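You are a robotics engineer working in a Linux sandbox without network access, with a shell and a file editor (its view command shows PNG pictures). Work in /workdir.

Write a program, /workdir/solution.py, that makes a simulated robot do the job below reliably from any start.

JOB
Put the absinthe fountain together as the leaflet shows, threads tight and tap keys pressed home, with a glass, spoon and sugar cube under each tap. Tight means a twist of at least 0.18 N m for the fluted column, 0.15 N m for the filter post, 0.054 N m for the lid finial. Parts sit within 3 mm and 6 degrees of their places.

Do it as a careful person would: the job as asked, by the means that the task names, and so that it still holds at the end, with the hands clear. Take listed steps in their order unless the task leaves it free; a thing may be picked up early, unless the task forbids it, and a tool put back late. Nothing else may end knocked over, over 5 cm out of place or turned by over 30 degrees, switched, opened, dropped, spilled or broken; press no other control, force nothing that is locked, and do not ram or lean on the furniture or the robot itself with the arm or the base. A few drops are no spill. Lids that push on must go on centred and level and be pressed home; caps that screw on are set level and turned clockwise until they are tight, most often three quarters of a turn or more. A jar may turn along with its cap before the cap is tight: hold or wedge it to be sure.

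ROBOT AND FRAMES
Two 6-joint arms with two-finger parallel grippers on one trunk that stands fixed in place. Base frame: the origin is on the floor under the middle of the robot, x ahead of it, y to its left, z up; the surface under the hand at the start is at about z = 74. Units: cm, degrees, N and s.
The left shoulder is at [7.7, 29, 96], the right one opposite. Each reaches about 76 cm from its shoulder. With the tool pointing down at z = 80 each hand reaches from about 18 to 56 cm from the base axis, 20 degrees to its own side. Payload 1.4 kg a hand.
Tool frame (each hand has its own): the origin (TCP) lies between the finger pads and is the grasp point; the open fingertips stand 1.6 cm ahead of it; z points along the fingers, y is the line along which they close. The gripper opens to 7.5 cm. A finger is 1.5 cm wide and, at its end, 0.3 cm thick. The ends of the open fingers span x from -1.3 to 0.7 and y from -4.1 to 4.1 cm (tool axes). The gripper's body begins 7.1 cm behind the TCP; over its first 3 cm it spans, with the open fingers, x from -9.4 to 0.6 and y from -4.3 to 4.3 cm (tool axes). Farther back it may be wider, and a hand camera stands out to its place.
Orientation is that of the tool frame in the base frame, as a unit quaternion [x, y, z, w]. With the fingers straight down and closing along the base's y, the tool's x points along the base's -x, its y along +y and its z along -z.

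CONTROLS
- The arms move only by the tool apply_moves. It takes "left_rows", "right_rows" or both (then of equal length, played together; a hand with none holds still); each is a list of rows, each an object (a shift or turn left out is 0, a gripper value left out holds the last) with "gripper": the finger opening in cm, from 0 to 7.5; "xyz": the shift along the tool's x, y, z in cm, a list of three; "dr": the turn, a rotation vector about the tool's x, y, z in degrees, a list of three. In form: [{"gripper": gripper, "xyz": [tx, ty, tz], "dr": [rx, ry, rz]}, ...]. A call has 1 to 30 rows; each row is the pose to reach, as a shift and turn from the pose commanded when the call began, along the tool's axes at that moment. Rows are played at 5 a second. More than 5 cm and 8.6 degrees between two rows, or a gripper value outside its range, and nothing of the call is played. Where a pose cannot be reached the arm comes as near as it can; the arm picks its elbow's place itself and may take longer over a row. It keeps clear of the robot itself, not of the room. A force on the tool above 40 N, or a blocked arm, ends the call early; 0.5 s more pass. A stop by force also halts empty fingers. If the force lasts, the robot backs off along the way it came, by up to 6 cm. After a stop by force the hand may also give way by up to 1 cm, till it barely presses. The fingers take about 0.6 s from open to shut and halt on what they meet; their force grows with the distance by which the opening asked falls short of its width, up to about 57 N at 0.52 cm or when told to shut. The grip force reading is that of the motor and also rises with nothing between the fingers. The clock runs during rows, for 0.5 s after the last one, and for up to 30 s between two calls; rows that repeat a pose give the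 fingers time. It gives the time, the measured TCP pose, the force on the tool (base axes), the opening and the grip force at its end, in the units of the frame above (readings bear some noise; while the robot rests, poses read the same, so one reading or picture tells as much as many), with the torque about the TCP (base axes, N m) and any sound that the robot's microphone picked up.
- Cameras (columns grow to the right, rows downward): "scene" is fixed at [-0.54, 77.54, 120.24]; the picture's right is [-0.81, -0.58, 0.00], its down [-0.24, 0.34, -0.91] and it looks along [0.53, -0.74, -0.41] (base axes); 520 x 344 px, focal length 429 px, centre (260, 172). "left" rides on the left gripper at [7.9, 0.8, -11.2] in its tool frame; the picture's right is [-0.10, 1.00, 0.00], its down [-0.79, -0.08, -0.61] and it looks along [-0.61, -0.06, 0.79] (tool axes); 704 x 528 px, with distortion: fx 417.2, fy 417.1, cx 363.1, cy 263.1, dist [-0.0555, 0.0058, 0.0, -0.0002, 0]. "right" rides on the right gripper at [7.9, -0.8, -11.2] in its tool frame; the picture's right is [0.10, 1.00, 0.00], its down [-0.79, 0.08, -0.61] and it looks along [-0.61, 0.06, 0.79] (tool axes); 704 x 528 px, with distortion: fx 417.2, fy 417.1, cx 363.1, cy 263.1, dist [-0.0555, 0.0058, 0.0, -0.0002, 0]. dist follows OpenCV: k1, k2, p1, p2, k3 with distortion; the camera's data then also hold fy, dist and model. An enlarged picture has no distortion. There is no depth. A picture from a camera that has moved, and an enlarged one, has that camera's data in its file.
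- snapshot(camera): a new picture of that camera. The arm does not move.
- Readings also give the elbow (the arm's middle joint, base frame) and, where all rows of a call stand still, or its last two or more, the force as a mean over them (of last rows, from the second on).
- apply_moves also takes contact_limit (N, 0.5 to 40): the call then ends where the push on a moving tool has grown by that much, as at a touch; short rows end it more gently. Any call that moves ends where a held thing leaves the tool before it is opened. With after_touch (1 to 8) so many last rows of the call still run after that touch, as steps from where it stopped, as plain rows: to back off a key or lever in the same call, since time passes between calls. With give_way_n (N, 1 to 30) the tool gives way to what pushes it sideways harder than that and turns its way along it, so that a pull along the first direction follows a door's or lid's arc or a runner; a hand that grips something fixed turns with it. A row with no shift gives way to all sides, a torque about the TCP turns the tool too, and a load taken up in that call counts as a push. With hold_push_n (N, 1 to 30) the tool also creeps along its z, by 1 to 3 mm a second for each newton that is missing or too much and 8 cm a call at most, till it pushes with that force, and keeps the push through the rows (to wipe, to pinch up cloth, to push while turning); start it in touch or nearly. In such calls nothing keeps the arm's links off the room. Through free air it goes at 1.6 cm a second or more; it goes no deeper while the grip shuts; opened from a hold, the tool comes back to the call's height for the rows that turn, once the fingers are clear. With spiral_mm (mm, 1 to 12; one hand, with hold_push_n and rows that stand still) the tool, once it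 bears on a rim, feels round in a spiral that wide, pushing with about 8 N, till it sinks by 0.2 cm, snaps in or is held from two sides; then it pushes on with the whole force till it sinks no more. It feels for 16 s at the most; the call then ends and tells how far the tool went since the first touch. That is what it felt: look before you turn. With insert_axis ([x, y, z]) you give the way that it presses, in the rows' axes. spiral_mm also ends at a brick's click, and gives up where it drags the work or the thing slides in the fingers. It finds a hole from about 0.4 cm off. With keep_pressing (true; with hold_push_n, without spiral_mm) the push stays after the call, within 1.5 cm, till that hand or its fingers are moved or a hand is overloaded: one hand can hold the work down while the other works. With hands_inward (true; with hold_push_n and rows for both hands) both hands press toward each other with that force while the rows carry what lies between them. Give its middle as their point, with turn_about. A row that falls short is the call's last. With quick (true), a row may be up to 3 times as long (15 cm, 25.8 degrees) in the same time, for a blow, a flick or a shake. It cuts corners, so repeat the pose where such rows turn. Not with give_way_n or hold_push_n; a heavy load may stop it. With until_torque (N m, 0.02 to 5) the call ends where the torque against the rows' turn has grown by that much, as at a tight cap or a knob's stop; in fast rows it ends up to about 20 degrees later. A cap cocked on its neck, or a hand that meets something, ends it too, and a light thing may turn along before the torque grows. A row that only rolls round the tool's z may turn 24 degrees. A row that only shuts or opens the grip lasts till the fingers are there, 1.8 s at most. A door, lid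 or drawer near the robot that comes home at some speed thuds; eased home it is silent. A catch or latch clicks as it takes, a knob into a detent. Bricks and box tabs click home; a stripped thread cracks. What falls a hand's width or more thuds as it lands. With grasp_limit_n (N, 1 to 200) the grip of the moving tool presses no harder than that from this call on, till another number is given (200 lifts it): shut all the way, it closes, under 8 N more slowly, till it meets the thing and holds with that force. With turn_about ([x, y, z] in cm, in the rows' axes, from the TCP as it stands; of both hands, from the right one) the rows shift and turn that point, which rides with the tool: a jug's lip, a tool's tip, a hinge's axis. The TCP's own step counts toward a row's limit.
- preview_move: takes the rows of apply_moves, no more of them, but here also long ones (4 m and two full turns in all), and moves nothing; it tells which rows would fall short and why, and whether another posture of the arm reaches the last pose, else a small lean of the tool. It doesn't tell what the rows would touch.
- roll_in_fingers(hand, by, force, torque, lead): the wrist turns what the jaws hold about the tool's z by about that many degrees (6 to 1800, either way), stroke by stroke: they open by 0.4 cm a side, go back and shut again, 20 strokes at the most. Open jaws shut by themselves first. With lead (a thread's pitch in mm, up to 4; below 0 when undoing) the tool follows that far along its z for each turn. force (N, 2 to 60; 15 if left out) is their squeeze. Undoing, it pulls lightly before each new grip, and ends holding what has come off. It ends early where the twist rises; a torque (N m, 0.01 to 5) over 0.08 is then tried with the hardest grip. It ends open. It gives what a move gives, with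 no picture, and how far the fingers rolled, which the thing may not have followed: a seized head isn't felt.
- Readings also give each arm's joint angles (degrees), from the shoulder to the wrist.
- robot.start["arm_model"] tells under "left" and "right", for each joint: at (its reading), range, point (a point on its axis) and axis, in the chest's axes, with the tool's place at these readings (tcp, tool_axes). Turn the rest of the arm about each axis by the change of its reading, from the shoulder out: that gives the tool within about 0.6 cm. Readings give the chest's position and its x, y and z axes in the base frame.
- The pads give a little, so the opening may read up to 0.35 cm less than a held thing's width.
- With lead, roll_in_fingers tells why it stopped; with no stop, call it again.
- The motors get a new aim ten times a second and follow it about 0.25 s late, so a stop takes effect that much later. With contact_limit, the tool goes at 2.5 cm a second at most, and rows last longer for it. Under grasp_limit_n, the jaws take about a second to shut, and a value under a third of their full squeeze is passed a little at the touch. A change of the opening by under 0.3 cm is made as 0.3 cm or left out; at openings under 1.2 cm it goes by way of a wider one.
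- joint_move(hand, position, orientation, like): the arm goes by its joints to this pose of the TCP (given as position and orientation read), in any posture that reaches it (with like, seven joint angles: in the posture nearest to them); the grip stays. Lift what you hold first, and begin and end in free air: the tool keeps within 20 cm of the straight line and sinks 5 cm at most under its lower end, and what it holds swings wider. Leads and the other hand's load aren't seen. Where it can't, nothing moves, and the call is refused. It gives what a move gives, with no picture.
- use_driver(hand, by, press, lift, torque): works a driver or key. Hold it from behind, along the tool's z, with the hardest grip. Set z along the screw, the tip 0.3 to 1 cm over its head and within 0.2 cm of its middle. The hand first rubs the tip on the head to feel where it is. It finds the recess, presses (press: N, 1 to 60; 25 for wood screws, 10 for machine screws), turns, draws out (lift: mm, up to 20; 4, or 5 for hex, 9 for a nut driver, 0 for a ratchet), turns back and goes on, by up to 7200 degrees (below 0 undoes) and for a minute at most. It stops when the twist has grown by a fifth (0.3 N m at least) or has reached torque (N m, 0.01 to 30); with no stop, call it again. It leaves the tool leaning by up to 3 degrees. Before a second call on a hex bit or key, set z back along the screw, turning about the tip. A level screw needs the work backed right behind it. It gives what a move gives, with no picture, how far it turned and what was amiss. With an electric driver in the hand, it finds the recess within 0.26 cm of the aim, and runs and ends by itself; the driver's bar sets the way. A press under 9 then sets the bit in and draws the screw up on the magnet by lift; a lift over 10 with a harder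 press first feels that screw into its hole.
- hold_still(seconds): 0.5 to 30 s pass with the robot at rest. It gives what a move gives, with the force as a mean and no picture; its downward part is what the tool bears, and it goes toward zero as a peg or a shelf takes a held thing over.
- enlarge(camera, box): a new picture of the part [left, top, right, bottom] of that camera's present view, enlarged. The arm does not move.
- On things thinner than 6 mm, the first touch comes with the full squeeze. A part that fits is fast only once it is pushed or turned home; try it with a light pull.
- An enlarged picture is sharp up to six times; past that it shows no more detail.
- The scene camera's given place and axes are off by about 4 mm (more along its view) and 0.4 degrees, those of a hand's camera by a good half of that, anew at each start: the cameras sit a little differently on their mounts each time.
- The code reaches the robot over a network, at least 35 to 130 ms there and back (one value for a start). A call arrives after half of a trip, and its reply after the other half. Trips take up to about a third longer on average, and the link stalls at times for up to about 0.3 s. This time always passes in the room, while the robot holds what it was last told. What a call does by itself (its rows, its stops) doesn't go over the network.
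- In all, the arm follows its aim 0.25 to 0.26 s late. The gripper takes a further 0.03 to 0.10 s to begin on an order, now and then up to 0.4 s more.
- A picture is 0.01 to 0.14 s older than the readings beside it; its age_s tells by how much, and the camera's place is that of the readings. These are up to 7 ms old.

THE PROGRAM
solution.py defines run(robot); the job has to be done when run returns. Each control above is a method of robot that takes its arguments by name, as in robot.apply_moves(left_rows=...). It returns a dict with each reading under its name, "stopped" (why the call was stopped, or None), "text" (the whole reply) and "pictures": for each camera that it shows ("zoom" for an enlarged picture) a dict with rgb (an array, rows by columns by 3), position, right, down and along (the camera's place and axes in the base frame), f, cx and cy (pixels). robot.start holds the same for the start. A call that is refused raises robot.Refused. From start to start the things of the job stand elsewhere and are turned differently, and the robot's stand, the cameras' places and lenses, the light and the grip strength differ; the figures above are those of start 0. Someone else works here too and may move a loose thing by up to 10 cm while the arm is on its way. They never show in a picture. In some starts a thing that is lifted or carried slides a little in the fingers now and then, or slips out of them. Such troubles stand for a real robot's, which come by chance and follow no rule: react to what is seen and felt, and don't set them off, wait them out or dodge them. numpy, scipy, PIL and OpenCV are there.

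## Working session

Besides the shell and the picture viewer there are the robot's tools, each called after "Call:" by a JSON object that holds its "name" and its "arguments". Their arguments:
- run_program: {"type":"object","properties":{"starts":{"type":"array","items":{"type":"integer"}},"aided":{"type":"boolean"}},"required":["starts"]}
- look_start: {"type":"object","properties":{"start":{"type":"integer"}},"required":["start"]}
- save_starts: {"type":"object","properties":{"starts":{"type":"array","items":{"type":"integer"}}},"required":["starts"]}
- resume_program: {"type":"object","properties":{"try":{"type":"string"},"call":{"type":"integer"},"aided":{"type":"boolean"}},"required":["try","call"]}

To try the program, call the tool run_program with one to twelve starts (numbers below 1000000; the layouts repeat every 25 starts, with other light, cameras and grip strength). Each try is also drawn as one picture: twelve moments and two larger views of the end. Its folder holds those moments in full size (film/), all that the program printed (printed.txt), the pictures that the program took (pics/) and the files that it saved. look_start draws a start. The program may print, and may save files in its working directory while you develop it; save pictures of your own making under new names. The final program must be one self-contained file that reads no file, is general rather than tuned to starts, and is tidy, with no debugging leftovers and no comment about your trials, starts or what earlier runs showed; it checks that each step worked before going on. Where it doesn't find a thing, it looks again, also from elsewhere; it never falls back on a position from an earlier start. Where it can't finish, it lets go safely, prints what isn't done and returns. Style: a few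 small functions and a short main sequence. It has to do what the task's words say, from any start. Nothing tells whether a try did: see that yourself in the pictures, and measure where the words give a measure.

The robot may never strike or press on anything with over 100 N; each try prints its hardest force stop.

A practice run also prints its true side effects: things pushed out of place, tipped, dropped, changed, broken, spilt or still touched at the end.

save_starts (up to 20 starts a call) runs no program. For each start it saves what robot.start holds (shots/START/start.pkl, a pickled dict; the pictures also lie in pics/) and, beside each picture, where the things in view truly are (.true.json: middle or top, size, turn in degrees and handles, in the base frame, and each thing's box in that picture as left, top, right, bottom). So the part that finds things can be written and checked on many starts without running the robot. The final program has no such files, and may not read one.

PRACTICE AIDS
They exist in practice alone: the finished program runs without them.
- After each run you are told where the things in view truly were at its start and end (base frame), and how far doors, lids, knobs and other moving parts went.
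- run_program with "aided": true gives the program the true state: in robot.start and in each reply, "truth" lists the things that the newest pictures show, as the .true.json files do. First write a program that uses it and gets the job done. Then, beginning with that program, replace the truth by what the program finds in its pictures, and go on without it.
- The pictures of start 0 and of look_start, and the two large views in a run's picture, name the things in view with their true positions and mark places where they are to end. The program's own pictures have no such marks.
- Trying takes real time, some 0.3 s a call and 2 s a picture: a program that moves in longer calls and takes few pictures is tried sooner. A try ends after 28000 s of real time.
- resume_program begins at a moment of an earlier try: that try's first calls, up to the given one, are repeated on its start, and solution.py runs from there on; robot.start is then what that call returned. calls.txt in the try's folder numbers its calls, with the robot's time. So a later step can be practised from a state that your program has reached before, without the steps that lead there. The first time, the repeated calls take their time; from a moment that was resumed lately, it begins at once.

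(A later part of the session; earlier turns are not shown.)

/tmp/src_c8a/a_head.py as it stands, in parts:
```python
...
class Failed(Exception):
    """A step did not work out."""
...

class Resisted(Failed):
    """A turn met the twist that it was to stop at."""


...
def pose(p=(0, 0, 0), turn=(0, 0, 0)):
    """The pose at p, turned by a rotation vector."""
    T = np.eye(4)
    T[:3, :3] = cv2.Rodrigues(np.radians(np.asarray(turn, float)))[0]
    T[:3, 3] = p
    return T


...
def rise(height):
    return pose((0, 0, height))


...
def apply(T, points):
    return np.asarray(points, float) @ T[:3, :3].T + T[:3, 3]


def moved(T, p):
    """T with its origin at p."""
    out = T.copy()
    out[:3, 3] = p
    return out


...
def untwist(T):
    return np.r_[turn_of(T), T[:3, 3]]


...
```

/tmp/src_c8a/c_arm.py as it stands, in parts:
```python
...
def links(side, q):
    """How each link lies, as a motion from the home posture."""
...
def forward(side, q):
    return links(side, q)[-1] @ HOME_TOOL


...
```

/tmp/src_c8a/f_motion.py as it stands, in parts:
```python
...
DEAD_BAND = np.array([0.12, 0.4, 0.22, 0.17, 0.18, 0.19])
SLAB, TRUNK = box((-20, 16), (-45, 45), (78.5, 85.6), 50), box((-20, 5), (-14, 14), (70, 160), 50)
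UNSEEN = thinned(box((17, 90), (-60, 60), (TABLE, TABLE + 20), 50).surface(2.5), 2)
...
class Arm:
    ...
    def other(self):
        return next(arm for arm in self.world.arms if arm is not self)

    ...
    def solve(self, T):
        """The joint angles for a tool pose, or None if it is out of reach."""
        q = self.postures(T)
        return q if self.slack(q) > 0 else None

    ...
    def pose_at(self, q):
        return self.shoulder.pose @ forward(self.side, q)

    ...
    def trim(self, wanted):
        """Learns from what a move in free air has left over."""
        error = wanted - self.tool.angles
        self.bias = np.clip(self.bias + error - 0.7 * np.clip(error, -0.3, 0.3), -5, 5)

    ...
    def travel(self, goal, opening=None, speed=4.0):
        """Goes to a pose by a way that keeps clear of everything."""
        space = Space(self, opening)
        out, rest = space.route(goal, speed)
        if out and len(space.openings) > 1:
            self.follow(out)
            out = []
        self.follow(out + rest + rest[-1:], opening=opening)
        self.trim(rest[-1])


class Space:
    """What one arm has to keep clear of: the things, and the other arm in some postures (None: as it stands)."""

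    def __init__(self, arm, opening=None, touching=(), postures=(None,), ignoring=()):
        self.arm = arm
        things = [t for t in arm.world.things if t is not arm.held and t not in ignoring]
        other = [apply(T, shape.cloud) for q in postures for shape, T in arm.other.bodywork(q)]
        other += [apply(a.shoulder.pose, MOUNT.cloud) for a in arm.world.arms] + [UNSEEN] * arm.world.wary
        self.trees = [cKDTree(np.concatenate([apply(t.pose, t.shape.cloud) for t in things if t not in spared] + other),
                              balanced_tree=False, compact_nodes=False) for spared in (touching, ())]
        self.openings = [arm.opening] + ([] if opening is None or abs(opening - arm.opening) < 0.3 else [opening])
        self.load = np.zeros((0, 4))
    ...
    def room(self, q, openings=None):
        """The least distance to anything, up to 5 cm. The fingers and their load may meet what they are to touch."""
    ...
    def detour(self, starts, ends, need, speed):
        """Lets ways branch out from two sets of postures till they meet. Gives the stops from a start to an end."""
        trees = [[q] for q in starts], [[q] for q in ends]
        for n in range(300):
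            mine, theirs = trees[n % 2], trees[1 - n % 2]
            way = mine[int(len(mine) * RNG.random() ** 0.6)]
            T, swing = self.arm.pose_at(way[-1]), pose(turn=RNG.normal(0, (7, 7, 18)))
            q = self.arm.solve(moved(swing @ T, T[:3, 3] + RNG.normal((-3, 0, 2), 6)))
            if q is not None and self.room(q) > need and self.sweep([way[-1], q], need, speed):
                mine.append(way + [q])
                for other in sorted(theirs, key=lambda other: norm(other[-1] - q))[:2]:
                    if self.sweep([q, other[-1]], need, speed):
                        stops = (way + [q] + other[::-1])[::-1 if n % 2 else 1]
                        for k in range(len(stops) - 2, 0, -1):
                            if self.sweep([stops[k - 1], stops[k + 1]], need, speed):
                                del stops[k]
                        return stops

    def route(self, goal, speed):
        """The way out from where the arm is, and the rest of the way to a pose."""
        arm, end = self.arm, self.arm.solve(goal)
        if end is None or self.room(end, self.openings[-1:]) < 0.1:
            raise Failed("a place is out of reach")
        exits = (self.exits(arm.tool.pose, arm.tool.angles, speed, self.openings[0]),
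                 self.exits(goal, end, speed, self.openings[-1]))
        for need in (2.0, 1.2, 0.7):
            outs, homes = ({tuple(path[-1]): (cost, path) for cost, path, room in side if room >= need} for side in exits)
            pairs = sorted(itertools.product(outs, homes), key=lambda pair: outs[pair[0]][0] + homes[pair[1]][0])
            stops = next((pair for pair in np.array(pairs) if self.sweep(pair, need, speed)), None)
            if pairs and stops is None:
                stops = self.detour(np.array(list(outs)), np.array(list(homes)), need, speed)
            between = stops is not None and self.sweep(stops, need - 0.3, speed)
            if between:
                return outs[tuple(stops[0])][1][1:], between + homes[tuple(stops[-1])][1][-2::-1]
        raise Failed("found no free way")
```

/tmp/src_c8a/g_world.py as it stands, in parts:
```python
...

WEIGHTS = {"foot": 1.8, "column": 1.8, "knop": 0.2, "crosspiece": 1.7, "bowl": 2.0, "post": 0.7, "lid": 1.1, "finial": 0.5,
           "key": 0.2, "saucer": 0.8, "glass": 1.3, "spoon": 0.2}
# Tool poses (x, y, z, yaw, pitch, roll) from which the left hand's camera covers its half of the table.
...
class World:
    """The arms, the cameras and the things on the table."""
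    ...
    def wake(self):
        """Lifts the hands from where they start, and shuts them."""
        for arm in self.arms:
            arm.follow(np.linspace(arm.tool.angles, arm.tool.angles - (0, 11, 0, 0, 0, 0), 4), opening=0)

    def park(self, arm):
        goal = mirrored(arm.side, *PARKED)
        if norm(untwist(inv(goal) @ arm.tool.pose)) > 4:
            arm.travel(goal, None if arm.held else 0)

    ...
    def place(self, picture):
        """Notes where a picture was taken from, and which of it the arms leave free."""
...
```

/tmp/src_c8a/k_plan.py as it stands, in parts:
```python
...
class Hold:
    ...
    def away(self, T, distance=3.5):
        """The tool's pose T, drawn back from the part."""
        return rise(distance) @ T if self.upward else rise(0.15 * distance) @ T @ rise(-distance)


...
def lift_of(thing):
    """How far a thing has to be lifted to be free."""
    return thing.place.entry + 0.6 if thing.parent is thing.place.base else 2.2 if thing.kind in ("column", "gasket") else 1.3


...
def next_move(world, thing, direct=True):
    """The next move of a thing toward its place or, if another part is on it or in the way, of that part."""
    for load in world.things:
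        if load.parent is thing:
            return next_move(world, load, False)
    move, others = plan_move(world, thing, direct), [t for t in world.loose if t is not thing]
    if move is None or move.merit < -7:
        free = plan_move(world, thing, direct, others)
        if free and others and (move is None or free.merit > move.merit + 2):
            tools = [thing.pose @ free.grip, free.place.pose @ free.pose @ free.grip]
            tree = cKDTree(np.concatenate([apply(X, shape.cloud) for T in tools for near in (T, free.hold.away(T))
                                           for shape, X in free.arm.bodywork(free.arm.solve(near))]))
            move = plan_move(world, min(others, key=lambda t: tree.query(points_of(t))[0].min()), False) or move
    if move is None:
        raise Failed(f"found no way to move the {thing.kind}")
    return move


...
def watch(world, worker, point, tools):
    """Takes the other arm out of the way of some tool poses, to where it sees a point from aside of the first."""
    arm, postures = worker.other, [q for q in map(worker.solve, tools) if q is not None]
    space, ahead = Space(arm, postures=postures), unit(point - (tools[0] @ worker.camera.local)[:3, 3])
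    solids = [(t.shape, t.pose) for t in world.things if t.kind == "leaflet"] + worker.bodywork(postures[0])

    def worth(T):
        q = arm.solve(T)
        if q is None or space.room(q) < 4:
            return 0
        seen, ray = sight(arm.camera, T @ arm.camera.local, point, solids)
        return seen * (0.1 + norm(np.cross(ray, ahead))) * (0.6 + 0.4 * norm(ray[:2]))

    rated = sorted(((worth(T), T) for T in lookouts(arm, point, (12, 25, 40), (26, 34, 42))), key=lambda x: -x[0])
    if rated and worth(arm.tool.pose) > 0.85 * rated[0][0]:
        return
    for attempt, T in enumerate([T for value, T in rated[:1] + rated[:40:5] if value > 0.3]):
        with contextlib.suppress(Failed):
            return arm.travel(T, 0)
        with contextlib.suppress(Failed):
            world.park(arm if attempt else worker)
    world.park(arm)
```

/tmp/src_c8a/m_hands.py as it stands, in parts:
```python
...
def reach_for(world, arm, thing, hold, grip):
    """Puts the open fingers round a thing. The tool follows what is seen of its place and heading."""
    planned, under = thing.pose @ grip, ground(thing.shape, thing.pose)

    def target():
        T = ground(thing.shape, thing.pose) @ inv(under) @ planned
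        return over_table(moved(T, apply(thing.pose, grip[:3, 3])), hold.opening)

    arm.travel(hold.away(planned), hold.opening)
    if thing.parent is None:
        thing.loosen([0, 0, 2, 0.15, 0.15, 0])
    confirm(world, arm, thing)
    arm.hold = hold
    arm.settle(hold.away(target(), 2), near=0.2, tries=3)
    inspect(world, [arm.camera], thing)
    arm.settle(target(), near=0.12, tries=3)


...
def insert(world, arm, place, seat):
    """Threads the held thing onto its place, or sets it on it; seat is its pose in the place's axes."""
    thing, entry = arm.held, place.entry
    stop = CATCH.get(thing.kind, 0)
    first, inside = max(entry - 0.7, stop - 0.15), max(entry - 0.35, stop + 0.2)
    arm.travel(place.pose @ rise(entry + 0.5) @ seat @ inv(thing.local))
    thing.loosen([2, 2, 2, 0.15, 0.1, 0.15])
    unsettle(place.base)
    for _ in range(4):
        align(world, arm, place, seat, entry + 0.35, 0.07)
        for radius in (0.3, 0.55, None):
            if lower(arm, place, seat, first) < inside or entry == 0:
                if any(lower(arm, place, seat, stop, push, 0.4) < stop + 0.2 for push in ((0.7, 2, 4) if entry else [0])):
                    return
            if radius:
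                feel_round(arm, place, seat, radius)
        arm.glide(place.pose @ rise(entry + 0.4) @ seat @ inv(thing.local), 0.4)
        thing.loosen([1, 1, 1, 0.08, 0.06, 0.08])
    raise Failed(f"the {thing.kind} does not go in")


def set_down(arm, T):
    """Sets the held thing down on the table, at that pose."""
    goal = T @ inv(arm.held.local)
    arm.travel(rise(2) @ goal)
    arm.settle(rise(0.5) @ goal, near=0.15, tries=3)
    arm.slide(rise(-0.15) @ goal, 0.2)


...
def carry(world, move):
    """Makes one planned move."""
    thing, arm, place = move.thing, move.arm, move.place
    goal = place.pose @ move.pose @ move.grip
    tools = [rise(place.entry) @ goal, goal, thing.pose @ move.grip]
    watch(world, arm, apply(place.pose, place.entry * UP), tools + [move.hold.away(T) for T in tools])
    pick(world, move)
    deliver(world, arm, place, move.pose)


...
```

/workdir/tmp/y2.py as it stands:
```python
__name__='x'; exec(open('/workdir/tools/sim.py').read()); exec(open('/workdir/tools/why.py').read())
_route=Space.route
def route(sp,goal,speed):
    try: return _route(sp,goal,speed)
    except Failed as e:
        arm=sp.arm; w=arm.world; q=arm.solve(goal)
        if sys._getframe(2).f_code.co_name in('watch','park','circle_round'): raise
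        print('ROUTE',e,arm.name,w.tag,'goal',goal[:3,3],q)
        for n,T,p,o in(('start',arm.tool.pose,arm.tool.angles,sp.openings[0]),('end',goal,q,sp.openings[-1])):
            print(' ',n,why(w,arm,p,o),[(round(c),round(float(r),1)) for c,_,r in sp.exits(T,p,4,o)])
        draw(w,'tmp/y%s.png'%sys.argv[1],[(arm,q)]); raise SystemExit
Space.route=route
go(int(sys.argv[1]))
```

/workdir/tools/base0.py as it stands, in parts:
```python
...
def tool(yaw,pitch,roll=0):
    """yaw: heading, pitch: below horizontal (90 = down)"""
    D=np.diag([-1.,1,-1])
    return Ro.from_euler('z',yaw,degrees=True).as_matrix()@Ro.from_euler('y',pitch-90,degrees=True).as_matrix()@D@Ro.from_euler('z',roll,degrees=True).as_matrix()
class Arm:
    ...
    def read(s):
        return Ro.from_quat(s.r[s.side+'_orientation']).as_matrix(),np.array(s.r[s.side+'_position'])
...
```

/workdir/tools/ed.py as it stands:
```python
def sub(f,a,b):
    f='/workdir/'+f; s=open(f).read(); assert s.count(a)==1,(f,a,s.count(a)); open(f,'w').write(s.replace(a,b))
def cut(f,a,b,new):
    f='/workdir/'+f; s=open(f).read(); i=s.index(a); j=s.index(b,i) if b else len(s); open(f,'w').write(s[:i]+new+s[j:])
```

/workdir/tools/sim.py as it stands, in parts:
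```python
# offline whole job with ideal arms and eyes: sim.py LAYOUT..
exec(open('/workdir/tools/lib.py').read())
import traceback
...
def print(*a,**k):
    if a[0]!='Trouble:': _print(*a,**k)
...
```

```bash
cd /workdir && python3 - <<'E'
exec(open('tools/ed.py').read())
sub('src/a_head.py','''class Resisted(Failed):''','''class Blocked(Failed):
    """There is no way to do a step; nothing has moved."""


class Resisted(Failed):''')
sub('src/f_motion.py','''        if end is None or self.room(end, self.openings[-1:]) < 0.1:
            raise Failed("a place is out of reach")''','''        if end is None or self.room(end, self.openings[-1:]) < 0.1:
            raise Blocked("a place is out of reach")''')
sub('src/f_motion.py','raise Failed("found no free way")','raise Blocked("found no free way")')
sub('src/f_motion.py','''        self.trim(rest[-1])

''','''        self.trim(rest[-1])

    def approach(self, goal, opening=None):
        """Travels to a pose. If need be, the other arm makes way for a while."""
        try:
            self.travel(goal, opening)
        except Blocked:
            post = self.other.tool.pose
            self.world.park(self.other)
            self.travel(goal, opening)
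            with contextlib.suppress(Blocked):
                self.other.travel(post)

''')
sub('src/m_hands.py','arm.travel(hold.away(planned), hold.opening)','arm.approach(hold.away(planned), hold.opening)')
sub('src/m_hands.py','arm.travel(place.pose @ rise(entry + 0.5)','arm.approach(place.pose @ rise(entry + 0.5)')
sub('src/m_hands.py','arm.travel(rise(2) @ goal)','arm.approach(rise(2) @ goal)')
cut('src/k_plan.py','    for attempt, T in enumerate([T for value',None,'''    for tried, T in enumerate([T for value, T in rated[:1] + rated[:40:5] if value > 0.3]):
        with contextlib.suppress(Failed):
            if tried or Space(arm).room(arm.solve(T)) < 3.5:
                world.park(arm if tried > 1 else worker)
            return arm.travel(T, 0)
    world.park(arm)
''')
sub('src/k_plan.py','raise Failed(f"found no way to move','raise Blocked(f"found no way to move')
sub('src/g_world.py','''"post": 0.7, "lid": 1.1, "finial": 0.5,
           "key": 0.2, "saucer": 0.8, "glass": 1.3, "spoon": 0.2}''','''"post": 0.7, "lid": 1.4, "finial": 0.5,
           "key": 0.3, "saucer": 0.65, "glass": 1.4, "spoon": 0.25}''')
E
export OMP_NUM_THREADS=1 OPENBLAS_NUM_THREADS=1
(python3 tools/sim.py 3 4 14 > tmp/p0.txt 2>&1 &) ; python3 tools/sim.py 6 15 > tmp/p1.txt 2>&1; sleep 45; cat tmp/p0.txt tmp/p1.txt
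```

```text
3 OK 53s | post:l26/-4> key:lG/-5> key:l-25/-3> spoo:r84/-2> suga:r40/-3
4 OK 98s post:l26/-4> | colu:r42/-5 cros:r65/-3> fini:lG/-4> key:l-25/-5> !! key:l-25/-5> found no free way watch/park/travel/route ; key:lG/-5> spoo:r65/-4> suga:l40/-3
14 OK 94s | !! colu:l60/-2 found no free way pick/reach_for/approach/travel/route ;x4 colu:l60/-3> !! colu:l60/-3> found no free way pick/reach_for/approach/travel/route ; !! colu:l60/-2 found no free way pick/reach_for/approach/travel/route ; colu:l60/-1> !! colu:l60/-1> found no free way pick/reach_for/approach/travel/route ; !! colu:l60/-2 found no free way pick/reach_for/approach/travel/route ; colu:l60/-3 !! colu:l60/-3 found no free way pick/reach_for/approach/travel/route ; !! colu:l60/-1 found no free way pick/reach_for/approach/travel/route ; !! colu:l60/-2 found no free way pick/reach_for/approach/travel/route ; colu:l66/-3 cros:l65/-3> post:l22/-3> key:lG/-5> spoo:r56/-5> suga:rG/-6> suga:r44/-3
6 OK 122s cros:r52/-7> | ARMS 1.2 right colu:r44/-0 carry/carry/pick/glide/slide ; post:r-0/-4> post:r22/-2> fini:lG/-4> key:lG/-5> !! key:lG/-5> found no free way watch/park/travel/route ; key:rG/-5> key:lG/-4> spoo:r77/-3> spoo:r84/-2> suga:r66/-5>
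15 OK 143s colu:r44/-2> post:l-0/-5> suga:l48/-2> | post:l22/-2> fini:l-18/-3 !! fini:l-18/-3 found no free way pick/reach_for/approach/travel/route ; fini:lG/-3> key:l-18/-4> sauc:r51/-3> spoo:r77/-2> spoo:r84/-2>
```

```bash
cd /workdir && grep -n "approach\|Blocked" src/*.py | head -20; cat tmp/p0.txt tmp/p1.txt | cut -c1-300; ps aux | grep -c "[s]im.py"
```

```text
src/a_head.py:34:class Blocked(Failed):
src/f_motion.py:159:    def approach(self, goal, opening=None):
src/f_motion.py:163:        except Blocked:
src/f_motion.py:167:            with contextlib.suppress(Blocked):
src/f_motion.py:274:            raise Blocked("a place is out of reach")
src/f_motion.py:286:        raise Blocked("found no free way")
src/k_plan.py:206:        raise Blocked(f"found no way to move the {thing.kind}")
src/m_hands.py:34:    arm.approach(hold.away(planned), hold.opening)
src/m_hands.py:111:    arm.approach(place.pose @ rise(entry + 0.5) @ seat @ inv(thing.local))
src/m_hands.py:130:    arm.approach(rise(2) @ goal)
3 OK 53s | post:l26/-4> key:lG/-5> key:l-25/-3> spoo:r84/-2> suga:r40/-3
4 OK 98s post:l26/-4> | colu:r42/-5 cros:r65/-3> fini:lG/-4> key:l-25/-5> !! key:l-25/-5> found no free way watch/park/travel/route ; key:lG/-5> spoo:r65/-4> suga:l40/-3
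14 OK 94s | !! colu:l60/-2 found no free way pick/reach_for/approach/travel/route ;x4 colu:l60/-3> !! colu:l60/-3> found no free way pick/reach_for/approach/travel/route ; !! colu:l60/-2 found no free way pick/reach_for/approach/travel/route ; colu:l60/-1> !! colu:l60/-1> found no free way pick/reac
6 OK 122s cros:r52/-7> | ARMS 1.2 right colu:r44/-0 carry/carry/pick/glide/slide ; post:r-0/-4> post:r22/-2> fini:lG/-4> key:lG/-5> !! key:lG/-5> found no free way watch/park/travel/route ; key:rG/-5> key:lG/-4> spoo:r77/-3> spoo:r84/-2> suga:r66/-5>
15 OK 143s colu:r44/-2> post:l-0/-5> suga:l48/-2> | post:l22/-2> fini:l-18/-3 !! fini:l-18/-3 found no free way pick/reach_for/approach/travel/route ; fini:lG/-3> key:l-18/-4> sauc:r51/-3> spoo:r77/-2> spoo:r84/-2>
0
```

```bash
cd /workdir && export OMP_NUM_THREADS=1 OPENBLAS_NUM_THREADS=1 && python3 - <<'E'
exec(open('tools/ed.py').read())
sub('tmp/y2.py',"if sys._getframe(2).f_code.co_name in('watch','park','circle_round'): raise","""f2,f3=sys._getframe(2),sys._getframe(3)
        if f2.f_code.co_name in('watch','circle_round') or f2.f_code.co_name=='approach' and 'post' not in f2.f_locals or f2.f_code.co_name=='park' and 'T' in f3.f_locals and f3.f_lineno<f3.f_code.co_firstlineno+21: raise""")
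E
(python3 tmp/y2.py 14 > tmp/p0.txt 2>&1 &) ; python3 tmp/y2.py 4 > tmp/p1.txt 2>&1; cat tmp/p0.txt tmp/p1.txt
```

```text
ROUTE found no free way left colu:l60/-2 goal [17.24 38.15 90.39] [-55.33 -38.18 147.7   62.8   61.94 -73.37]
  start l2-trunk 13.1 fing-bowl 16.4 fing-plinth 17.0 [(0, 5.0)]
  end l2-trunk 0.3 fing-column 2.0 palm-mount 2.2 [(0, -0.0), (12, 0.3)]
ROUTE found no free way right key:l-25/-5> goal [ 24. -42. 103.] [-31.73 -10.2  102.3   76.46  87.81 -11.47]
  start l2-trunk 1.5 fing-crosspiece 2.4 fing-key 3.2 [(0, 1.5)]
  end l2-trunk 9.3 palm-mount 12.7 hand-guard 14.7 [(0, 5.0)]
```

```bash
cd /workdir && ls shots | head -30; python3 - <<'E'
import cv2,glob,numpy as np
ims=[cv2.imread(f) for s in (0,4,14,8) for f in glob.glob(f'shots/{s}/pics/*scene.png')]
print([i.shape for i in ims])
cv2.imwrite('tmp/a.png',np.vstack([np.hstack(ims[:2]),np.hstack(ims[2:4])]))
E
```

```text
0
1
10
11
12
13
14
15
16
17
18
19
2
3
4
5
6
7
8
9
[(344, 520, 3), (344, 520, 3), (344, 520, 3), (344, 520, 3)]
```

View /workdir/tmp/a.png

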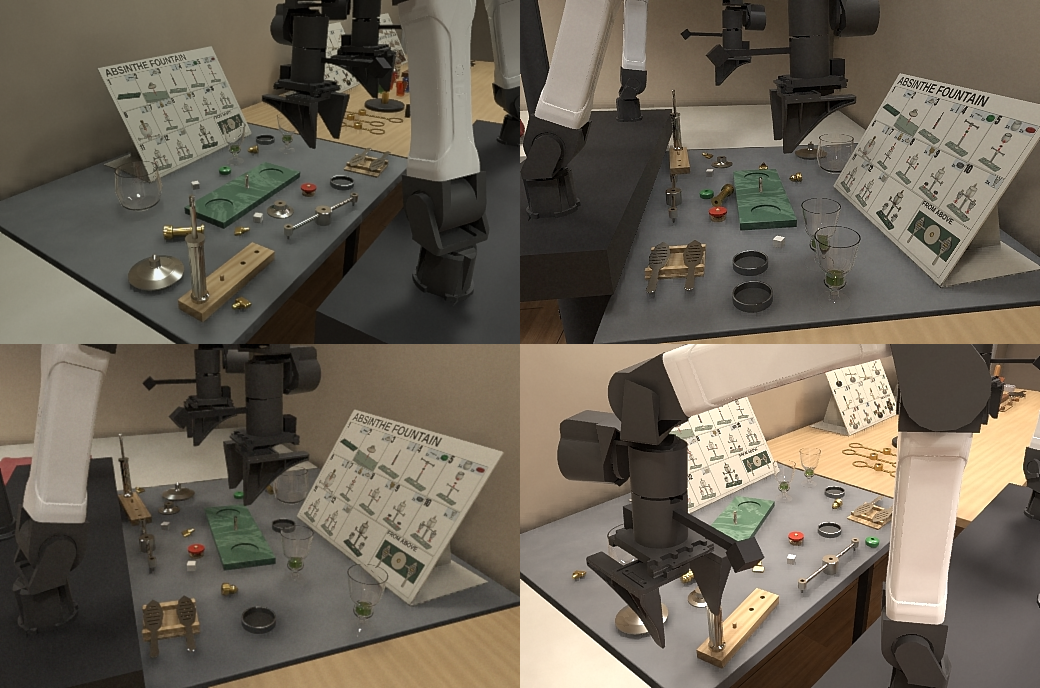

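```bash
cd /workdir && cat > solution.py <<'E'
exec(open('/workdir/tools/lib.py').read())
def run(robot):
    w=World(robot); w.wake(); arm=w.arms[0]; w.park(arm)
    f=open('log.txt','w')
    for q1 in (-40,-55,-70,-85):
        for q2 in (-30,-40,-50,-60,-70,-80):
            q=np.array([q1,q2,80-q2,70,90,0.])
            qs=np.r_[np.linspace(arm.command,q*[0,1,1,1,1,1],5)[1:],np.linspace(q*[0,1,1,1,1,1],q,21)[1:]]
            steps=[untwist(inv(forward(1,arm.command))@forward(1,x)) for x in qs]
            try: t=robot.preview_move(left_rows=[{"xyz":list(s[3:]),"dr":list(s[:3])} for s in steps])['text']
            except robot.Refused as e: t='REF %s'%e
            el=apply(arm.origin@links(1,q)[1],(2,0,26.4))
            print(q1,q2,el,t[:400].replace('\n',' | '),file=f)
E
```

```text
(no output)
```

Call:
{"name": "run_program", "arguments": {"starts": [0], "aided": true}}

```text
start 0: the program ran to its end; ended at 8 s after 27 calls; force stops 0; side effects: none; picture: runs/036_start0/film.png
truly, at the start (base frame, cm): marble plinth middle [54.0, 7.0, 76.5], turned -90.0 degrees; bell foot middle [43.0, 9.7, 75.1], turned 174.0 degrees; green knop middle [65.6, 1.1, 74.8], turned 30.0 degrees; tap crosspiece middle [33.5, 8.0, 75.5], turned 76.0 degrees; rubber gasket middle [42.3, -1.2, 75.6], turned -101.0 degrees; fountain bowl middle [69.8, 25.1, 78.5], turned 88.0 degrees; domed lid middle [48.4, 39.9, 76.2], turned 90.0 degrees; pewter saucer middle [37.9, -9.8, 74.7], turned 92.0 degrees; absinthe glass middle [61.0, -21.5, 79.2], turned 178.0 degrees; slotted spoon middle [34.7, -26.3, 75.6], turned -86.0 degrees; sugar cube middle [44.7, 15.4, 74.7], turned 108.0 degrees; pewter saucer middle [70.6, -23.9, 74.7], turned -114.0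 degrees; absinthe glass middle [68.4, -6.5, 79.2], turned 103.0 degrees; slotted spoon middle [40.1, -25.9, 75.6], turned -86.0 degrees; sugar cube middle [66.1, 11.7, 74.7], turned -121.0 degrees; fluted column middle [37.0, 41.2, 84.6], turned -90.0 degrees
truly, at the end (base frame, cm): marble plinth middle [54.0, 7.0, 76.5], turned -90.0 degrees; bell foot middle [43.0, 9.7, 75.1], turned 174.0 degrees; green knop middle [65.6, 1.1, 74.8], turned 30.0 degrees; tap crosspiece middle [33.5, 8.0, 75.5], turned 76.0 degrees; rubber gasket middle [42.3, -1.2, 75.6], turned -101.0 degrees; fountain bowl middle [69.8, 25.1, 78.5], turned 88.0 degrees; domed lid middle [48.4, 39.9, 76.2], turned 90.0 degrees; pewter saucer middle [37.9, -9.8, 74.7], turned 92.0 degrees; absinthe glass middle [61.0, -21.5, 79.2], turned 178.0 degrees; slotted spoon middle [34.7, -26.3, 75.6], turned -86.0 degrees; sugar cube middle [44.7, 15.4, 74.7], turned 108.0 degrees; pewter saucer middle [70.6, -23.9, 74.7], turned -114.0 degrees; absinthe glass middle [68.4, -6.5, 79.2], turned 103.0 degrees; slotted spoon middle [40.1, -25.9, 75.6], turned -86.0 degrees; sugar cube middle [66.1, 11.7, 74.7], turned -121.0 degrees; fluted column middle [37.0, 41.2, 84.6], turned -90.0 degrees
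```

```bash
cd /workdir && cut -c1-330 $(ls -d runs/*_start0 | tail -1)/log.txt
```

```text
-40 -30 [ -2.58  22.8  118.86] every row is in reach
-40 -40 [ -5.47  20.38 116.22] every row is in reach
-40 -50 [ -7.96  18.29 112.97] every row is in reach
-40 -60 [ -9.98  16.59 109.2 ] left hand would fall short: row 4, 5, 6, 7, 8, 9, 10, 11, 12, 13, 14, 15, 16, 17, 18, 19, 20, 21, 22, 23, 24 (row 4: the arm would meet the robot's body; short by 2.3 cm and 4.0 degrees; no clear posture reaches the last pose from here; it does with the tool turned by [-20.0, -17.0, -15.0] degrees 
-40 -70 [-11.47  15.34 105.03] left hand would fall short: row 3, 4, 5, 6, 7, 8, 9, 10, 11, 12, 13, 14, 15, 16, 17, 18, 19, 20, 21, 22, 23, 24 (row 3: the arm would meet the robot's body; short by 1.8 cm and 3.0 degrees; no clear posture reaches the last pose from here)
-40 -80 [-12.38  14.57 100.58] left hand would fall short: row 3, 4, 5, 6, 7, 8, 9, 10, 11, 12, 13, 14, 15, 16, 17, 18, 19, 20, 21, 22, 23, 24 (row 3: the arm would meet the robot's body; short by 4.7 cm and 5.0 degrees; no clear posture reaches the last pose from here)
-55 -30 [ -0.42  20.83 118.86] every row is in reach
-55 -40 [ -2.59  17.74 116.22] every row is in reach
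-55 -50 [ -4.45  15.07 112.97] every row is in reach
-55 -60 [ -5.97  12.91 109.2 ] left hand would fall short: row 4, 5, 6, 7, 8, 9, 10, 11, 12, 13, 14, 15, 16, 17, 18, 19, 20, 21, 22, 23, 24 (row 4: the arm would meet the robot's body; short by 2.3 cm and 4.0 degrees; no clear posture reaches the last pose from here; it does with the tool turned by [-15.0, -21.0, -15.0] degrees 
-55 -70 [ -7.08  11.32 105.03] left hand would fall short: row 3, 4, 5, 6, 7, 8, 9, 10, 11, 12, 13, 14, 15, 16, 17, 18, 19, 20, 21, 22, 23, 24 (row 3: the arm would meet the robot's body; short by 1.8 cm and 3.0 degrees; no clear posture reaches the last pose from here)
-55 -80 [ -7.77  10.34 100.58] left hand would fall short: row 3, 4, 5, 6, 7, 8, 9, 10, 11, 12, 13, 14, 15, 16, 17, 18, 19, 20, 21, 22, 23, 24 (row 3: the arm would meet the robot's body; short by 4.7 cm and 5.0 degrees; no clear posture reaches the last pose from here)
-70 -30 [  2.17  19.48 118.86] every row is in reach
-70 -40 [  0.88  15.93 116.22] every row is in reach
-70 -50 [ -0.23  12.88 112.97] every row is in reach
-70 -60 [ -1.14  10.4  109.2 ] left hand would fall short: row 4, 5, 6, 7, 8, 9, 10, 11, 12, 13, 14, 15, 16, 17, 18, 19, 20, 21, 22, 23, 24 (row 4: the arm would meet the robot's body; short by 2.3 cm and 4.0 degrees; no clear posture reaches the last pose from here; it does with the tool turned by [-9.0, -24.0, -15.0] degrees a
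-70 -70 [ -1.8    8.57 105.03] left hand would fall short: row 3, 4, 5, 6, 7, 8, 9, 10, 11, 12, 13, 14, 15, 16, 17, 18, 19, 20, 21, 22, 23, 24 (row 3: the arm would meet the robot's body; short by 1.8 cm and 3.0 degrees; no clear posture reaches the last pose from here)
-70 -80 [ -2.21   7.45 100.58] left hand would fall short: row 3, 4, 5, 6, 7, 8, 9, 10, 11, 12, 13, 14, 15, 16, 17, 18, 19, 20, 21, 22, 23, 24 (row 3: the arm would meet the robot's body; short by 4.7 cm and 5.0 degrees; no clear posture reaches the last pose from here)
-85 -30 [  5.02  18.84 118.86] every row is in reach
-85 -40 [  4.7   15.09 116.22] every row is in reach
-85 -50 [  4.41  11.85 112.97] every row is in reach
-85 -60 [  4.18   9.22 109.2 ] left hand would fall short: row 4, 5, 6, 7, 8, 9, 10, 11, 12, 13, 14, 15, 16, 17, 18, 19, 20, 21, 22, 23, 24 (row 4: the arm would meet the robot's body; short by 2.3 cm and 4.0 degrees; no clear posture reaches the last pose from here; it does with the tool turned by [-2.0, -26.0, -15.0] degrees a
-85 -70 [  4.01   7.28 105.03] left hand would fall short: row 3, 4, 5, 6, 7, 8, 9, 10, 11, 12, 13, 14, 15, 16, 17, 18, 19, 20, 21, 22, 23, 24 (row 3: the arm would meet the robot's body; short by 1.8 cm and 3.0 degrees; no clear posture reaches the last pose from here)
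-85 -80 [  3.91   6.09 100.58] left hand would fall short: row 3, 4, 5, 6, 7, 8, 9, 10, 11, 12, 13, 14, 15, 16, 17, 18, 19, 20, 21, 22, 23, 24 (row 3: the arm would meet the robot's body; short by 4.7 cm and 5.0 degrees; no clear posture reaches the last pose from here)
```

```bash
cd /workdir && python3 - <<'E'
exec(open('tools/ed.py').read())
sub('src/f_motion.py','box((-20, 5), (-14, 14), (70, 160), 50)','box((-20, 5), (-14, 14), (70, 104), 50)')
sub('src/f_motion.py','''        for n in range(300):
            mine, theirs = trees[n % 2], trees[1 - n % 2]
            way = mine[int(len(mine) * RNG.random() ** 0.6)]
            T, swing = self.arm.pose_at(way[-1]), pose(turn=RNG.normal(0, (7, 7, 18)))
            q = self.arm.solve(moved(swing @ T, T[:3, 3] + RNG.normal((-3, 0, 2), 6)))
''','''        for n in range(500):
            mine, theirs = trees[n % 2], trees[1 - n % 2]
            way, size = mine[int(len(mine) * RNG.random() ** 0.6)], RNG.choice((0.35, 1))
            T, swing = self.arm.pose_at(way[-1]), pose(turn=size * RNG.normal(0, (7, 7, 18)))
            q = self.arm.solve(moved(swing @ T, T[:3, 3] + size * RNG.normal((-3, 0, 2), 6)) if n % 4 < 2 else
                               self.arm.pose_at(way[-1] + size * RNG.normal(0.15 * (HOME_ANGLES - way[-1]), 10)))
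''')
E
printf "exec(open('/workdir/tools/dev.py').read())\nrun=guard(whole)\n" > solution.py
export OMP_NUM_THREADS=1 OPENBLAS_NUM_THREADS=1
(python3 tools/sim.py 14 6 > tmp/p0.txt 2>&1 &) ; python3 tools/sim.py 4 15 > tmp/p1.txt 2>&1; cat tmp/p0.txt tmp/p1.txt
```

```text
14 OK 68s | cros:l65/-3> post:l22/-3> key:lG/-5> key:lG/-4> spoo:r56/-5> suga:rG/-6> suga:r44/-3
6 OK 109s cros:r52/-7> | ARMS 1.2 right colu:r44/-0 carry/carry/pick/glide/slide ; post:r-0/-4> post:r22/-2> fini:lG/-4> key:lG/-5> spoo:r77/-3> spoo:r84/-2> suga:r66/-5>
4 OK 88s post:l26/-4> | colu:r42/-5 cros:r65/-3> fini:lG/-4> key:l-25/-5> spoo:r65/-4> suga:l40/-3
15 OK 152s colu:r44/-2> post:l-0/-5> suga:l48/-2> | post:l22/-2> fini:l-18/-3 !! fini:l-18/-3 found no free way pick/reach_for/approach/travel/route ; fini:lG/-3> key:l-18/-4> sauc:r51/-3> spoo:r77/-2> spoo:r84/-2>
```

```bash
cd /workdir && python3 - <<'E'
exec(open('tools/ed.py').read())
sub('src/m_hands.py','''    tools = [rise(place.entry) @ goal, goal, thing.pose @ move.grip]
''','''    tools = [rise(place.entry) @ goal, goal, thing.pose @ move.grip, rise(lift_of(thing)) @ thing.pose @ move.grip]
''')
E
cat solution.py; free -m; df -h /workdir | tail -1; du -sh runs
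```

```text
exec(open('/workdir/tools/dev.py').read())
run=guard(whole)
               total        used        free      shared  buff/cache   available
Mem:            3984         355        3586          13         272        3629
Swap:              0           0           0
/dev/vda        252G  4.1G   78G   5% /
2.5G	runs
```

Call:
{"name": "run_program", "arguments": {"starts": [0,1,3,5,7,9], "aided": true}}

```text
start 0: the program ran to its end; ended at 2350 s after 1272 calls; force stops 1, the hardest at 40 N; side effects: none; picture: runs/037_start0/film.png
truly, at the start (base frame, cm): marble plinth middle [54.0, 7.0, 76.5], turned -90.0 degrees; bell foot middle [43.0, 9.7, 75.1], turned 174.0 degrees; green knop middle [65.6, 1.1, 74.8], turned 30.0 degrees; tap crosspiece middle [33.5, 8.0, 75.5], turned 76.0 degrees; rubber gasket middle [42.3, -1.2, 75.6], turned -101.0 degrees; fountain bowl middle [69.8, 25.1, 78.5], turned 88.0 degrees; domed lid middle [48.4, 39.9, 76.2], turned 90.0 degrees; pewter saucer middle [37.9, -9.8, 74.7], turned 92.0 degrees; absinthe glass middle [61.0, -21.5, 79.2], turned 178.0 degrees; slotted spoon middle [34.7, -26.3, 75.6], turned -86.0 degrees; sugar cube middle [44.7, 15.4, 74.7], turned 108.0 degrees; pewter saucer middle [70.6, -23.9, 74.7], turned -114.0 degrees; absinthe glass middle [68.4, -6.5, 79.2], turned 103.0 degrees; slotted spoon middle [40.1, -25.9, 75.6], turned -86.0 degrees; sugar cube middle [66.1, 11.7, 74.7], turned -121.0 degrees; fluted column middle [37.0, 41.2, 84.6], turned -90.0 degrees
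truly, at the end (base frame, cm): marble plinth middle [54.0, 7.0, 76.5], turned -90.0 degrees; bell foot middle [54.0, 7.0, 76.7], turned 169.0 degrees; tap crosspiece middle [53.9, 7.0, 91.7], turned 89.0 degrees; fountain bowl middle [54.0, 7.0, 98.2], turned 58.0 degrees; domed lid middle [54.0, 7.0, 104.2], turned 150.0 degrees; pewter saucer middle [54.0, 17.0, 75.8], turned 127.0 degrees; absinthe glass middle [54.2, -3.0, 80.6], turned -173.0 degrees; slotted spoon middle [51.5, -3.1, 86.0], turned 180.0 degrees; sugar cube middle [54.0, 17.1, 86.8], turned 91.0 degrees; pewter saucer middle [54.1, -3.0, 75.8], turned -112.0 degrees; absinthe glass middle [54.0, 17.1, 80.6], turned 105.0 degrees; slotted spoon middle [51.4, 17.1, 86.0], turned 180.0 degrees; sugar cube middle [54.0, -3.0, 86.8], turned -180.0 degrees; fluted column middle [54.0, 7.0, 86.6], turned -147.0 degrees; filter post middle [54.0, 7.0, 98.0], turned -178.0 degrees; tap key middle [54.0, 17.0, 93.5], turned 92.0 degrees
Trouble: stopped in row 5 (left hand): the force on the tool passed its limit at 40 N (the readings are from after the stop); the commanded pose is now the measured one
Trouble: a place is out of reach
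Trouble: the finial may have rolled
Trouble: the sugar may have rolled
Trouble: the sugar may have rolled
END []
calls 1272 pics 362 real 3292 robot 3107 cpu 179 mem 452

start 1: the program ran to its end; ended at 1356 s after 642 calls; force stops 0; side effects: none; picture: runs/037_start1/film.png
truly, at the start (base frame, cm): marble plinth middle [59.9, -19.1, 76.5], turned -91.0 degrees; bell foot middle [41.9, -8.3, 75.1], turned 126.0 degrees; green knop middle [38.5, 0.8, 74.8], turned 65.0 degrees; tap crosspiece middle [30.1, -18.1, 75.5], turned -79.0 degrees; rubber gasket middle [47.9, -16.9, 75.6], turned -63.0 degrees; fountain bowl middle [66.0, 6.6, 78.5], turned -66.0 degrees; domed lid middle [46.4, 14.4, 76.2], turned 23.0 degrees; pewter saucer middle [43.8, -39.3, 74.7], turned -3.0 degrees; absinthe glass middle [44.2, -29.6, 79.2], turned -125.0 degrees; slotted spoon middle [30.8, -42.3, 75.6], turned -90.0 degrees; sugar cube middle [30.8, -52.3, 74.7], turned -141.0 degrees; pewter saucer middle [50.8, -51.4, 74.7], turned -124.0 degrees; absinthe glass middle [59.0, -41.9, 79.2], turned 1.0 degrees; slotted spoon middle [36.2, -42.3, 75.6], turned -90.0 degrees; sugar cube middle [46.2, -22.6, 74.7], turned 127.0 degrees; fluted column middle [32.0, 21.2, 84.6], turned -90.0 degrees
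truly, at the end (base frame, cm): marble plinth middle [62.9, -19.1, 76.5], turned -91.0 degrees; bell foot middle [62.9, -19.1, 76.7], turned 104.0 degrees; green knop middle [59.4, -19.3, 76.7], turned 18.0 degrees; tap crosspiece middle [30.1, -18.1, 75.5], turned -79.0 degrees; rubber gasket middle [47.9, -16.9, 75.6], turned -63.0 degrees; fountain bowl middle [66.0, 6.6, 78.5], turned -66.0 degrees; domed lid middle [46.4, 14.4, 76.2], turned 23.0 degrees; pewter saucer middle [43.8, -39.3, 74.7], turned -3.0 degrees; absinthe glass middle [44.2, -29.6, 79.2], turned -125.0 degrees; slotted spoon middle [30.8, -42.3, 75.6], turned -90.0 degrees; sugar cube middle [30.8, -52.3, 74.7], turned -141.0 degrees; pewter saucer middle [50.8, -51.4, 74.7], turned -124.0 degrees; absinthe glass middle [59.0, -41.9, 79.2], turned 1.0 degrees; slotted spoon middle [36.2, -42.3, 75.6], turned -90.0 degrees; sugar cube middle [46.2, -22.6, 74.7], turned 127.0 degrees; fluted column middle [62.9, -19.1, 86.6], turned -165.0 degrees
Trouble: the knop is not where it should be
Trouble: can't find the knop
Trouble: can't find the knop
Trouble: can't find the knop
FAILED can't find the knop
calls 642 pics 253 real 1409 robot 1234 cpu 81 mem 593

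start 3: the program ran to its end; ended at 2004 s after 1124 calls; force stops 0; side effects: none; picture: runs/037_start3/film.png
truly, at the start (base frame, cm): marble plinth middle [48.2, -2.8, 76.5], turned -84.0 degrees; bell foot middle [46.9, 18.9, 75.1], turned 115.0 degrees; green knop middle [37.3, 8.5, 74.8], turned 140.0 degrees; tap crosspiece middle [31.0, -3.0, 75.5], turned -90.0 degrees; rubber gasket middle [36.9, -10.0, 75.6], turned -86.0 degrees; fountain bowl middle [58.2, 22.5, 78.5], turned 175.0 degrees; domed lid middle [42.3, 30.0, 76.2], turned -173.0 degrees; pewter saucer middle [45.2, -38.7, 74.7], turned -1.0 degrees; absinthe glass middle [61.9, -31.1, 79.2], turned 45.0 degrees; slotted spoon middle [28.6, -35.5, 75.6], turned -90.0 degrees; sugar cube middle [38.1, -21.0, 74.7], turned -87.0 degrees; pewter saucer middle [48.4, -23.5, 74.7], turned -174.0 degrees; absinthe glass middle [62.3, -9.1, 79.2], turned -130.0 degrees; slotted spoon middle [34.0, -35.5, 75.6], turned -90.0 degrees; sugar cube middle [66.8, -17.3, 74.7], turned -28.0 degrees; fluted column middle [30.6, 30.5, 84.6], turned -94.0 degrees
truly, at the end (base frame, cm): marble plinth middle [48.3, -2.8, 76.5], turned -84.0 degrees; bell foot middle [48.3, -2.8, 76.7], turned 104.0 degrees; green knop middle [48.3, -2.8, 89.4], turned 123.0 degrees; tap crosspiece middle [48.2, -2.8, 91.7], turned -84.0 degrees; rubber gasket middle [48.3, -2.9, 93.4], turned -87.0 degrees; fountain bowl middle [48.2, -2.9, 98.2], turned 143.0 degrees; domed lid middle [48.3, -3.0, 104.2], turned 65.0 degrees; pewter saucer middle [49.2, -12.8, 75.8], turned -17.0 degrees; absinthe glass middle [49.3, -12.8, 80.6], turned 63.0 degrees; slotted spoon middle [44.6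, 6.9, 86.0], turned -174.0 degrees; sugar cube middle [49.3, -12.7, 86.8], turned -82.0 degrees; pewter saucer middle [47.2, 7.1, 75.8], turned 114.0 degrees; absinthe glass middle [47.2, 7.2, 80.6], turned 174.0 degrees; slotted spoon middle [46.8, -13.0, 86.0], turned -174.0 degrees; sugar cube middle [47.3, 7.0, 86.8], turned -84.0 degrees; fluted column middle [48.3, -2.8, 86.6], turned -145.0 degrees
Trouble: a thing slipped from the fingers
Trouble: the key may have rolled
END []
calls 1124 pics 336 real 2989 robot 2807 cpu 116 mem 442

start 5: the program ran to its end; ended at 1903 s after 998 calls; force stops 0; side effects: af spoon1 is still touched; picture: runs/037_start5/film.png
truly, at the start (base frame, cm): marble plinth middle [44.0, 2.0, 76.5], turned -90.0 degrees; bell foot middle [40.3, 22.7, 75.1], turned -113.0 degrees; green knop middle [55.3, 4.7, 74.8], turned 110.0 degrees; tap crosspiece middle [24.7, 3.5, 75.5], turned -94.0 degrees; rubber gasket middle [30.7, -6.1, 75.6], turned -94.0 degrees; fountain bowl middle [65.8, 20.7, 78.5], turned -166.0 degrees; domed lid middle [39.2, 37.9, 76.2], turned -41.0 degrees; pewter saucer middle [46.6, -20.7, 74.7], turned -38.0 degrees; absinthe glass middle [58.4, -12.5, 79.2], turned -63.0 degrees; slotted spoon middle [24.9, -27.5, 75.6], turned -83.0 degrees; sugar cube middle [28.5, -14.6, 74.7], turned -140.0 degrees; pewter saucer middle [43.0, -33.5, 74.7], turned -25.0 degrees; absinthe glass middle [52.8, -34.6, 79.2], turned 8.0 degrees; slotted spoon middle [30.2, -26.8, 75.6], turned -83.0 degrees; sugar cube middle [28.8, 17.6, 74.7], turned -53.0 degrees; fluted column middle [28.1, 37.6, 84.6], turned -94.0 degrees
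truly, at the end (base frame, cm): marble plinth middle [44.0, 2.0, 76.5], turned -90.0 degrees; bell foot middle [43.9, 2.0, 76.7], turned -136.0 degrees; green knop middle [43.9, 2.0, 89.4], turned 93.0 degrees; tap crosspiece middle [43.9, 2.0, 91.7], turned -94.0 degrees; rubber gasket middle [44.0, 2.0, 93.4], turned -74.0 degrees; fountain bowl middle [43.9, 2.1, 98.2], turned 163.0 degrees; domed lid middle [43.8, 2.1, 104.2], turned 153.0 degrees; pewter saucer middle [44.0, 11.9, 75.8], turned -15.0 degrees; absinthe glass middle [48.3, 12.2, 78.0], turned -86.0 degrees; slotted spoon middle [24.9, -27.5, 75.6], turned -83.0 degrees; sugar cube middle [28.5, -14.6, 74.7], turned -140.0 degrees; pewter saucer middle [43.9, -8.0, 75.8], turned 55.0 degrees; absinthe glass middle [43.8, -8.0, 80.6], turned 41.0 degrees; slotted spoon middle [40.5, 12.3, 86.0], turned -180.0 degrees; sugar cube middle [37.9, -25.3, 74.7], turned -151.0 degrees; fluted column middle [44.0, 2.0, 86.6], turned 140.0 degrees
Trouble: the key may have rolled
Trouble: the key may have rolled
Trouble: the glass is not where it should be
Trouble: found no room for the spoon
Trouble: found no room for the spoon
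Trouble: found no room for the spoon
FAILED found no room for the spoon
calls 998 pics 285 real 2820 robot 2706 cpu 110 mem 453

start 7: the program ran to its end; ended at 1612 s after 738 calls; force stops 0; side effects: none; picture: runs/037_start7/film.png
truly, at the start (base frame, cm): marble plinth middle [44.0, 7.0, 76.5], turned -90.0 degrees; bell foot middle [60.8, 36.3, 75.1], turned -90.0 degrees; green knop middle [51.3, 38.6, 74.8], turned 38.0 degrees; tap crosspiece middle [23.4, 7.9, 75.5], turned -91.0 degrees; rubber gasket middle [32.0, 4.1, 75.6], turned -119.0 degrees; fountain bowl middle [61.5, 19.5, 78.5], turned -31.0 degrees; domed lid middle [40.4, 35.7, 76.2], turned -68.0 degrees; pewter saucer middle [60.1, 5.9, 74.7], turned 81.0 degrees; absinthe glass middle [60.1, -28.4, 79.2], turned 98.0 degrees; slotted spoon middle [24.8, -22.9, 75.6], turned -81.0 degrees; sugar cube middle [38.7, -29.8, 74.7], turned -58.0 degrees; pewter saucer middle [39.0, -18.2, 74.7], turned 176.0 degrees; absinthe glass middle [49.6, -22.6, 79.2], turned -160.0 degrees; slotted spoon middle [30.2, -22.1, 75.6], turned -81.0 degrees; sugar cube middle [53.7, -15.5, 74.7], turned -136.0 degrees; fluted column middle [27.6, 38.7, 84.6], turned -89.0 degrees
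truly, at the end (base frame, cm): marble plinth middle [44.0, 7.0, 76.5], turned -90.0 degrees; bell foot middle [44.0, 7.0, 76.7], turned -129.0 degrees; green knop middle [43.9, 7.0, 89.4], turned -9.0 degrees; tap crosspiece middle [20.2, 6.4, 75.6], turned -68.0 degrees; rubber gasket middle [32.0, 4.1, 75.6], turned -119.0 degrees; fountain bowl middle [61.5, 19.5, 78.5], turned -31.0 degrees; domed lid middle [40.4, 35.7, 76.2], turned -68.0 degrees; pewter saucer middle [60.1, 5.9, 74.7], turned 81.0 degrees; absinthe glass middle [60.1, -28.4, 79.2], turned 98.0 degrees; slotted spoon middle [24.8, -22.9, 75.6], turned -81.0 degrees; sugar cube middle [38.7, -29.8, 74.7], turned -58.0 degrees; pewter saucer middle [39.0, -18.2, 74.7], turned 176.0 degrees; absinthe glass middle [49.6, -22.6, 79.2], turned -160.0 degrees; slotted spoon middle [30.2, -22.1, 75.6], turned -81.0 degrees; sugar cube middle [53.7, -15.5, 74.7], turned -136.0 degrees; fluted column middle [44.0, 7.0, 86.6], turned 154.0 degrees
Trouble: a thing slipped from the fingers
Trouble: can't find the crosspiece
Trouble: can't find the crosspiece
Trouble: can't find the crosspiece
FAILED can't find the crosspiece
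calls 738 pics 294 real 1645 robot 1396 cpu 115 mem 682

start 9: the program ran to its end; ended at 1998 s after 1001 calls; force stops 1, the hardest at 41 N; side effects: none; picture: runs/037_start9/film.png
truly, at the start (base frame, cm): marble plinth middle [53.5, 3.6, 76.5], turned -91.0 degrees; bell foot middle [72.0, 31.6, 75.1], turned -55.0 degrees; green knop middle [67.3, 4.7, 74.8], turned 146.0 degrees; tap crosspiece middle [32.3, 1.1, 75.5], turned 101.0 degrees; rubber gasket middle [42.9, 4.1, 75.6], turned -103.0 degrees; fountain bowl middle [70.8, 19.2, 78.5], turned 177.0 degrees; domed lid middle [50.7, 29.9, 76.2], turned 162.0 degrees; pewter saucer middle [65.3, -5.0, 74.7], turned -22.0 degrees; absinthe glass middle [55.3, -17.1, 79.2], turned 163.0 degrees; slotted spoon middle [37.5, -26.9, 75.6], turned -89.0 degrees; sugar cube middle [44.9, -6.0, 74.7], turned -63.0 degrees; pewter saucer middle [55.9, -30.3, 74.7], turned 83.0 degrees; absinthe glass middle [67.7, -28.9, 79.2], turned 121.0 degrees; slotted spoon middle [42.9, -26.8, 75.6], turned -89.0 degrees; sugar cube middle [40.9, -16.3, 74.7], turned 12.0 degrees; fluted column middle [37.8, 35.6, 84.6], turned -89.0 degrees
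truly, at the end (base frame, cm): marble plinth middle [53.5, 3.6, 76.5], turned -91.0 degrees; bell foot middle [53.5, 3.6, 76.7], turned -88.0 degrees; green knop middle [53.5, 3.5, 89.4], turned 130.0 degrees; tap crosspiece middle [53.5, 3.6, 91.7], turned 85.0 degrees; fountain bowl middle [53.4, 3.6, 98.2], turned 147.0 degrees; domed lid middle [53.4, 3.5, 104.2], turned -170.0 degrees; pewter saucer middle [65.3, -5.0, 74.7], turned -22.0 degrees; absinthe glass middle [55.3, -17.1, 79.2], turned 163.0 degrees; slotted spoon middle [37.5, -26.9, 75.6], turned -89.0 degrees; sugar cube middle [40.1, -3.2, 74.7], turned -59.0 degrees; pewter saucer middle [55.9, -30.3, 74.7], turned 83.0 degrees; absinthe glass middle [67.7, -28.9, 79.2], turned 121.0 degrees; slotted spoon middle [42.9, -26.8, 75.6], turned -89.0 degrees; sugar cube middle [40.9, -16.3, 74.7], turned 12.0 degrees; fluted column middle [53.5, 3.6, 86.6], turned -135.0 degrees; lid finial middle [53.4, 3.5, 107.1], turned -96.0 degrees
Trouble: a thing slipped from the fingers
Trouble: the key may have rolled
Trouble: the key is not where it should be
Trouble: the key is not where it should be
Trouble: stopped in row 3 (left hand): the force on the tool passed its limit at 41 N (the readings are from after the stop); the commanded pose is now the measured one
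Trouble: the key is not where it should be
Trouble: found no way to move the key
Trouble: found no way to move the key
Trouble: found no way to move the key
Trouble: found no way to move the key
Trouble: found no way to move the key
Trouble: found no way to move the key
Trouble: found no way to move the key
Trouble: found no way to move the key
Trouble: found no way to move the key
Trouble: found no way to move the key
Trouble: found no way to move the key
FAILED gave up on the key
calls 1001 pics 304 real 2832 robot 2677 cpu 120 mem 452
```

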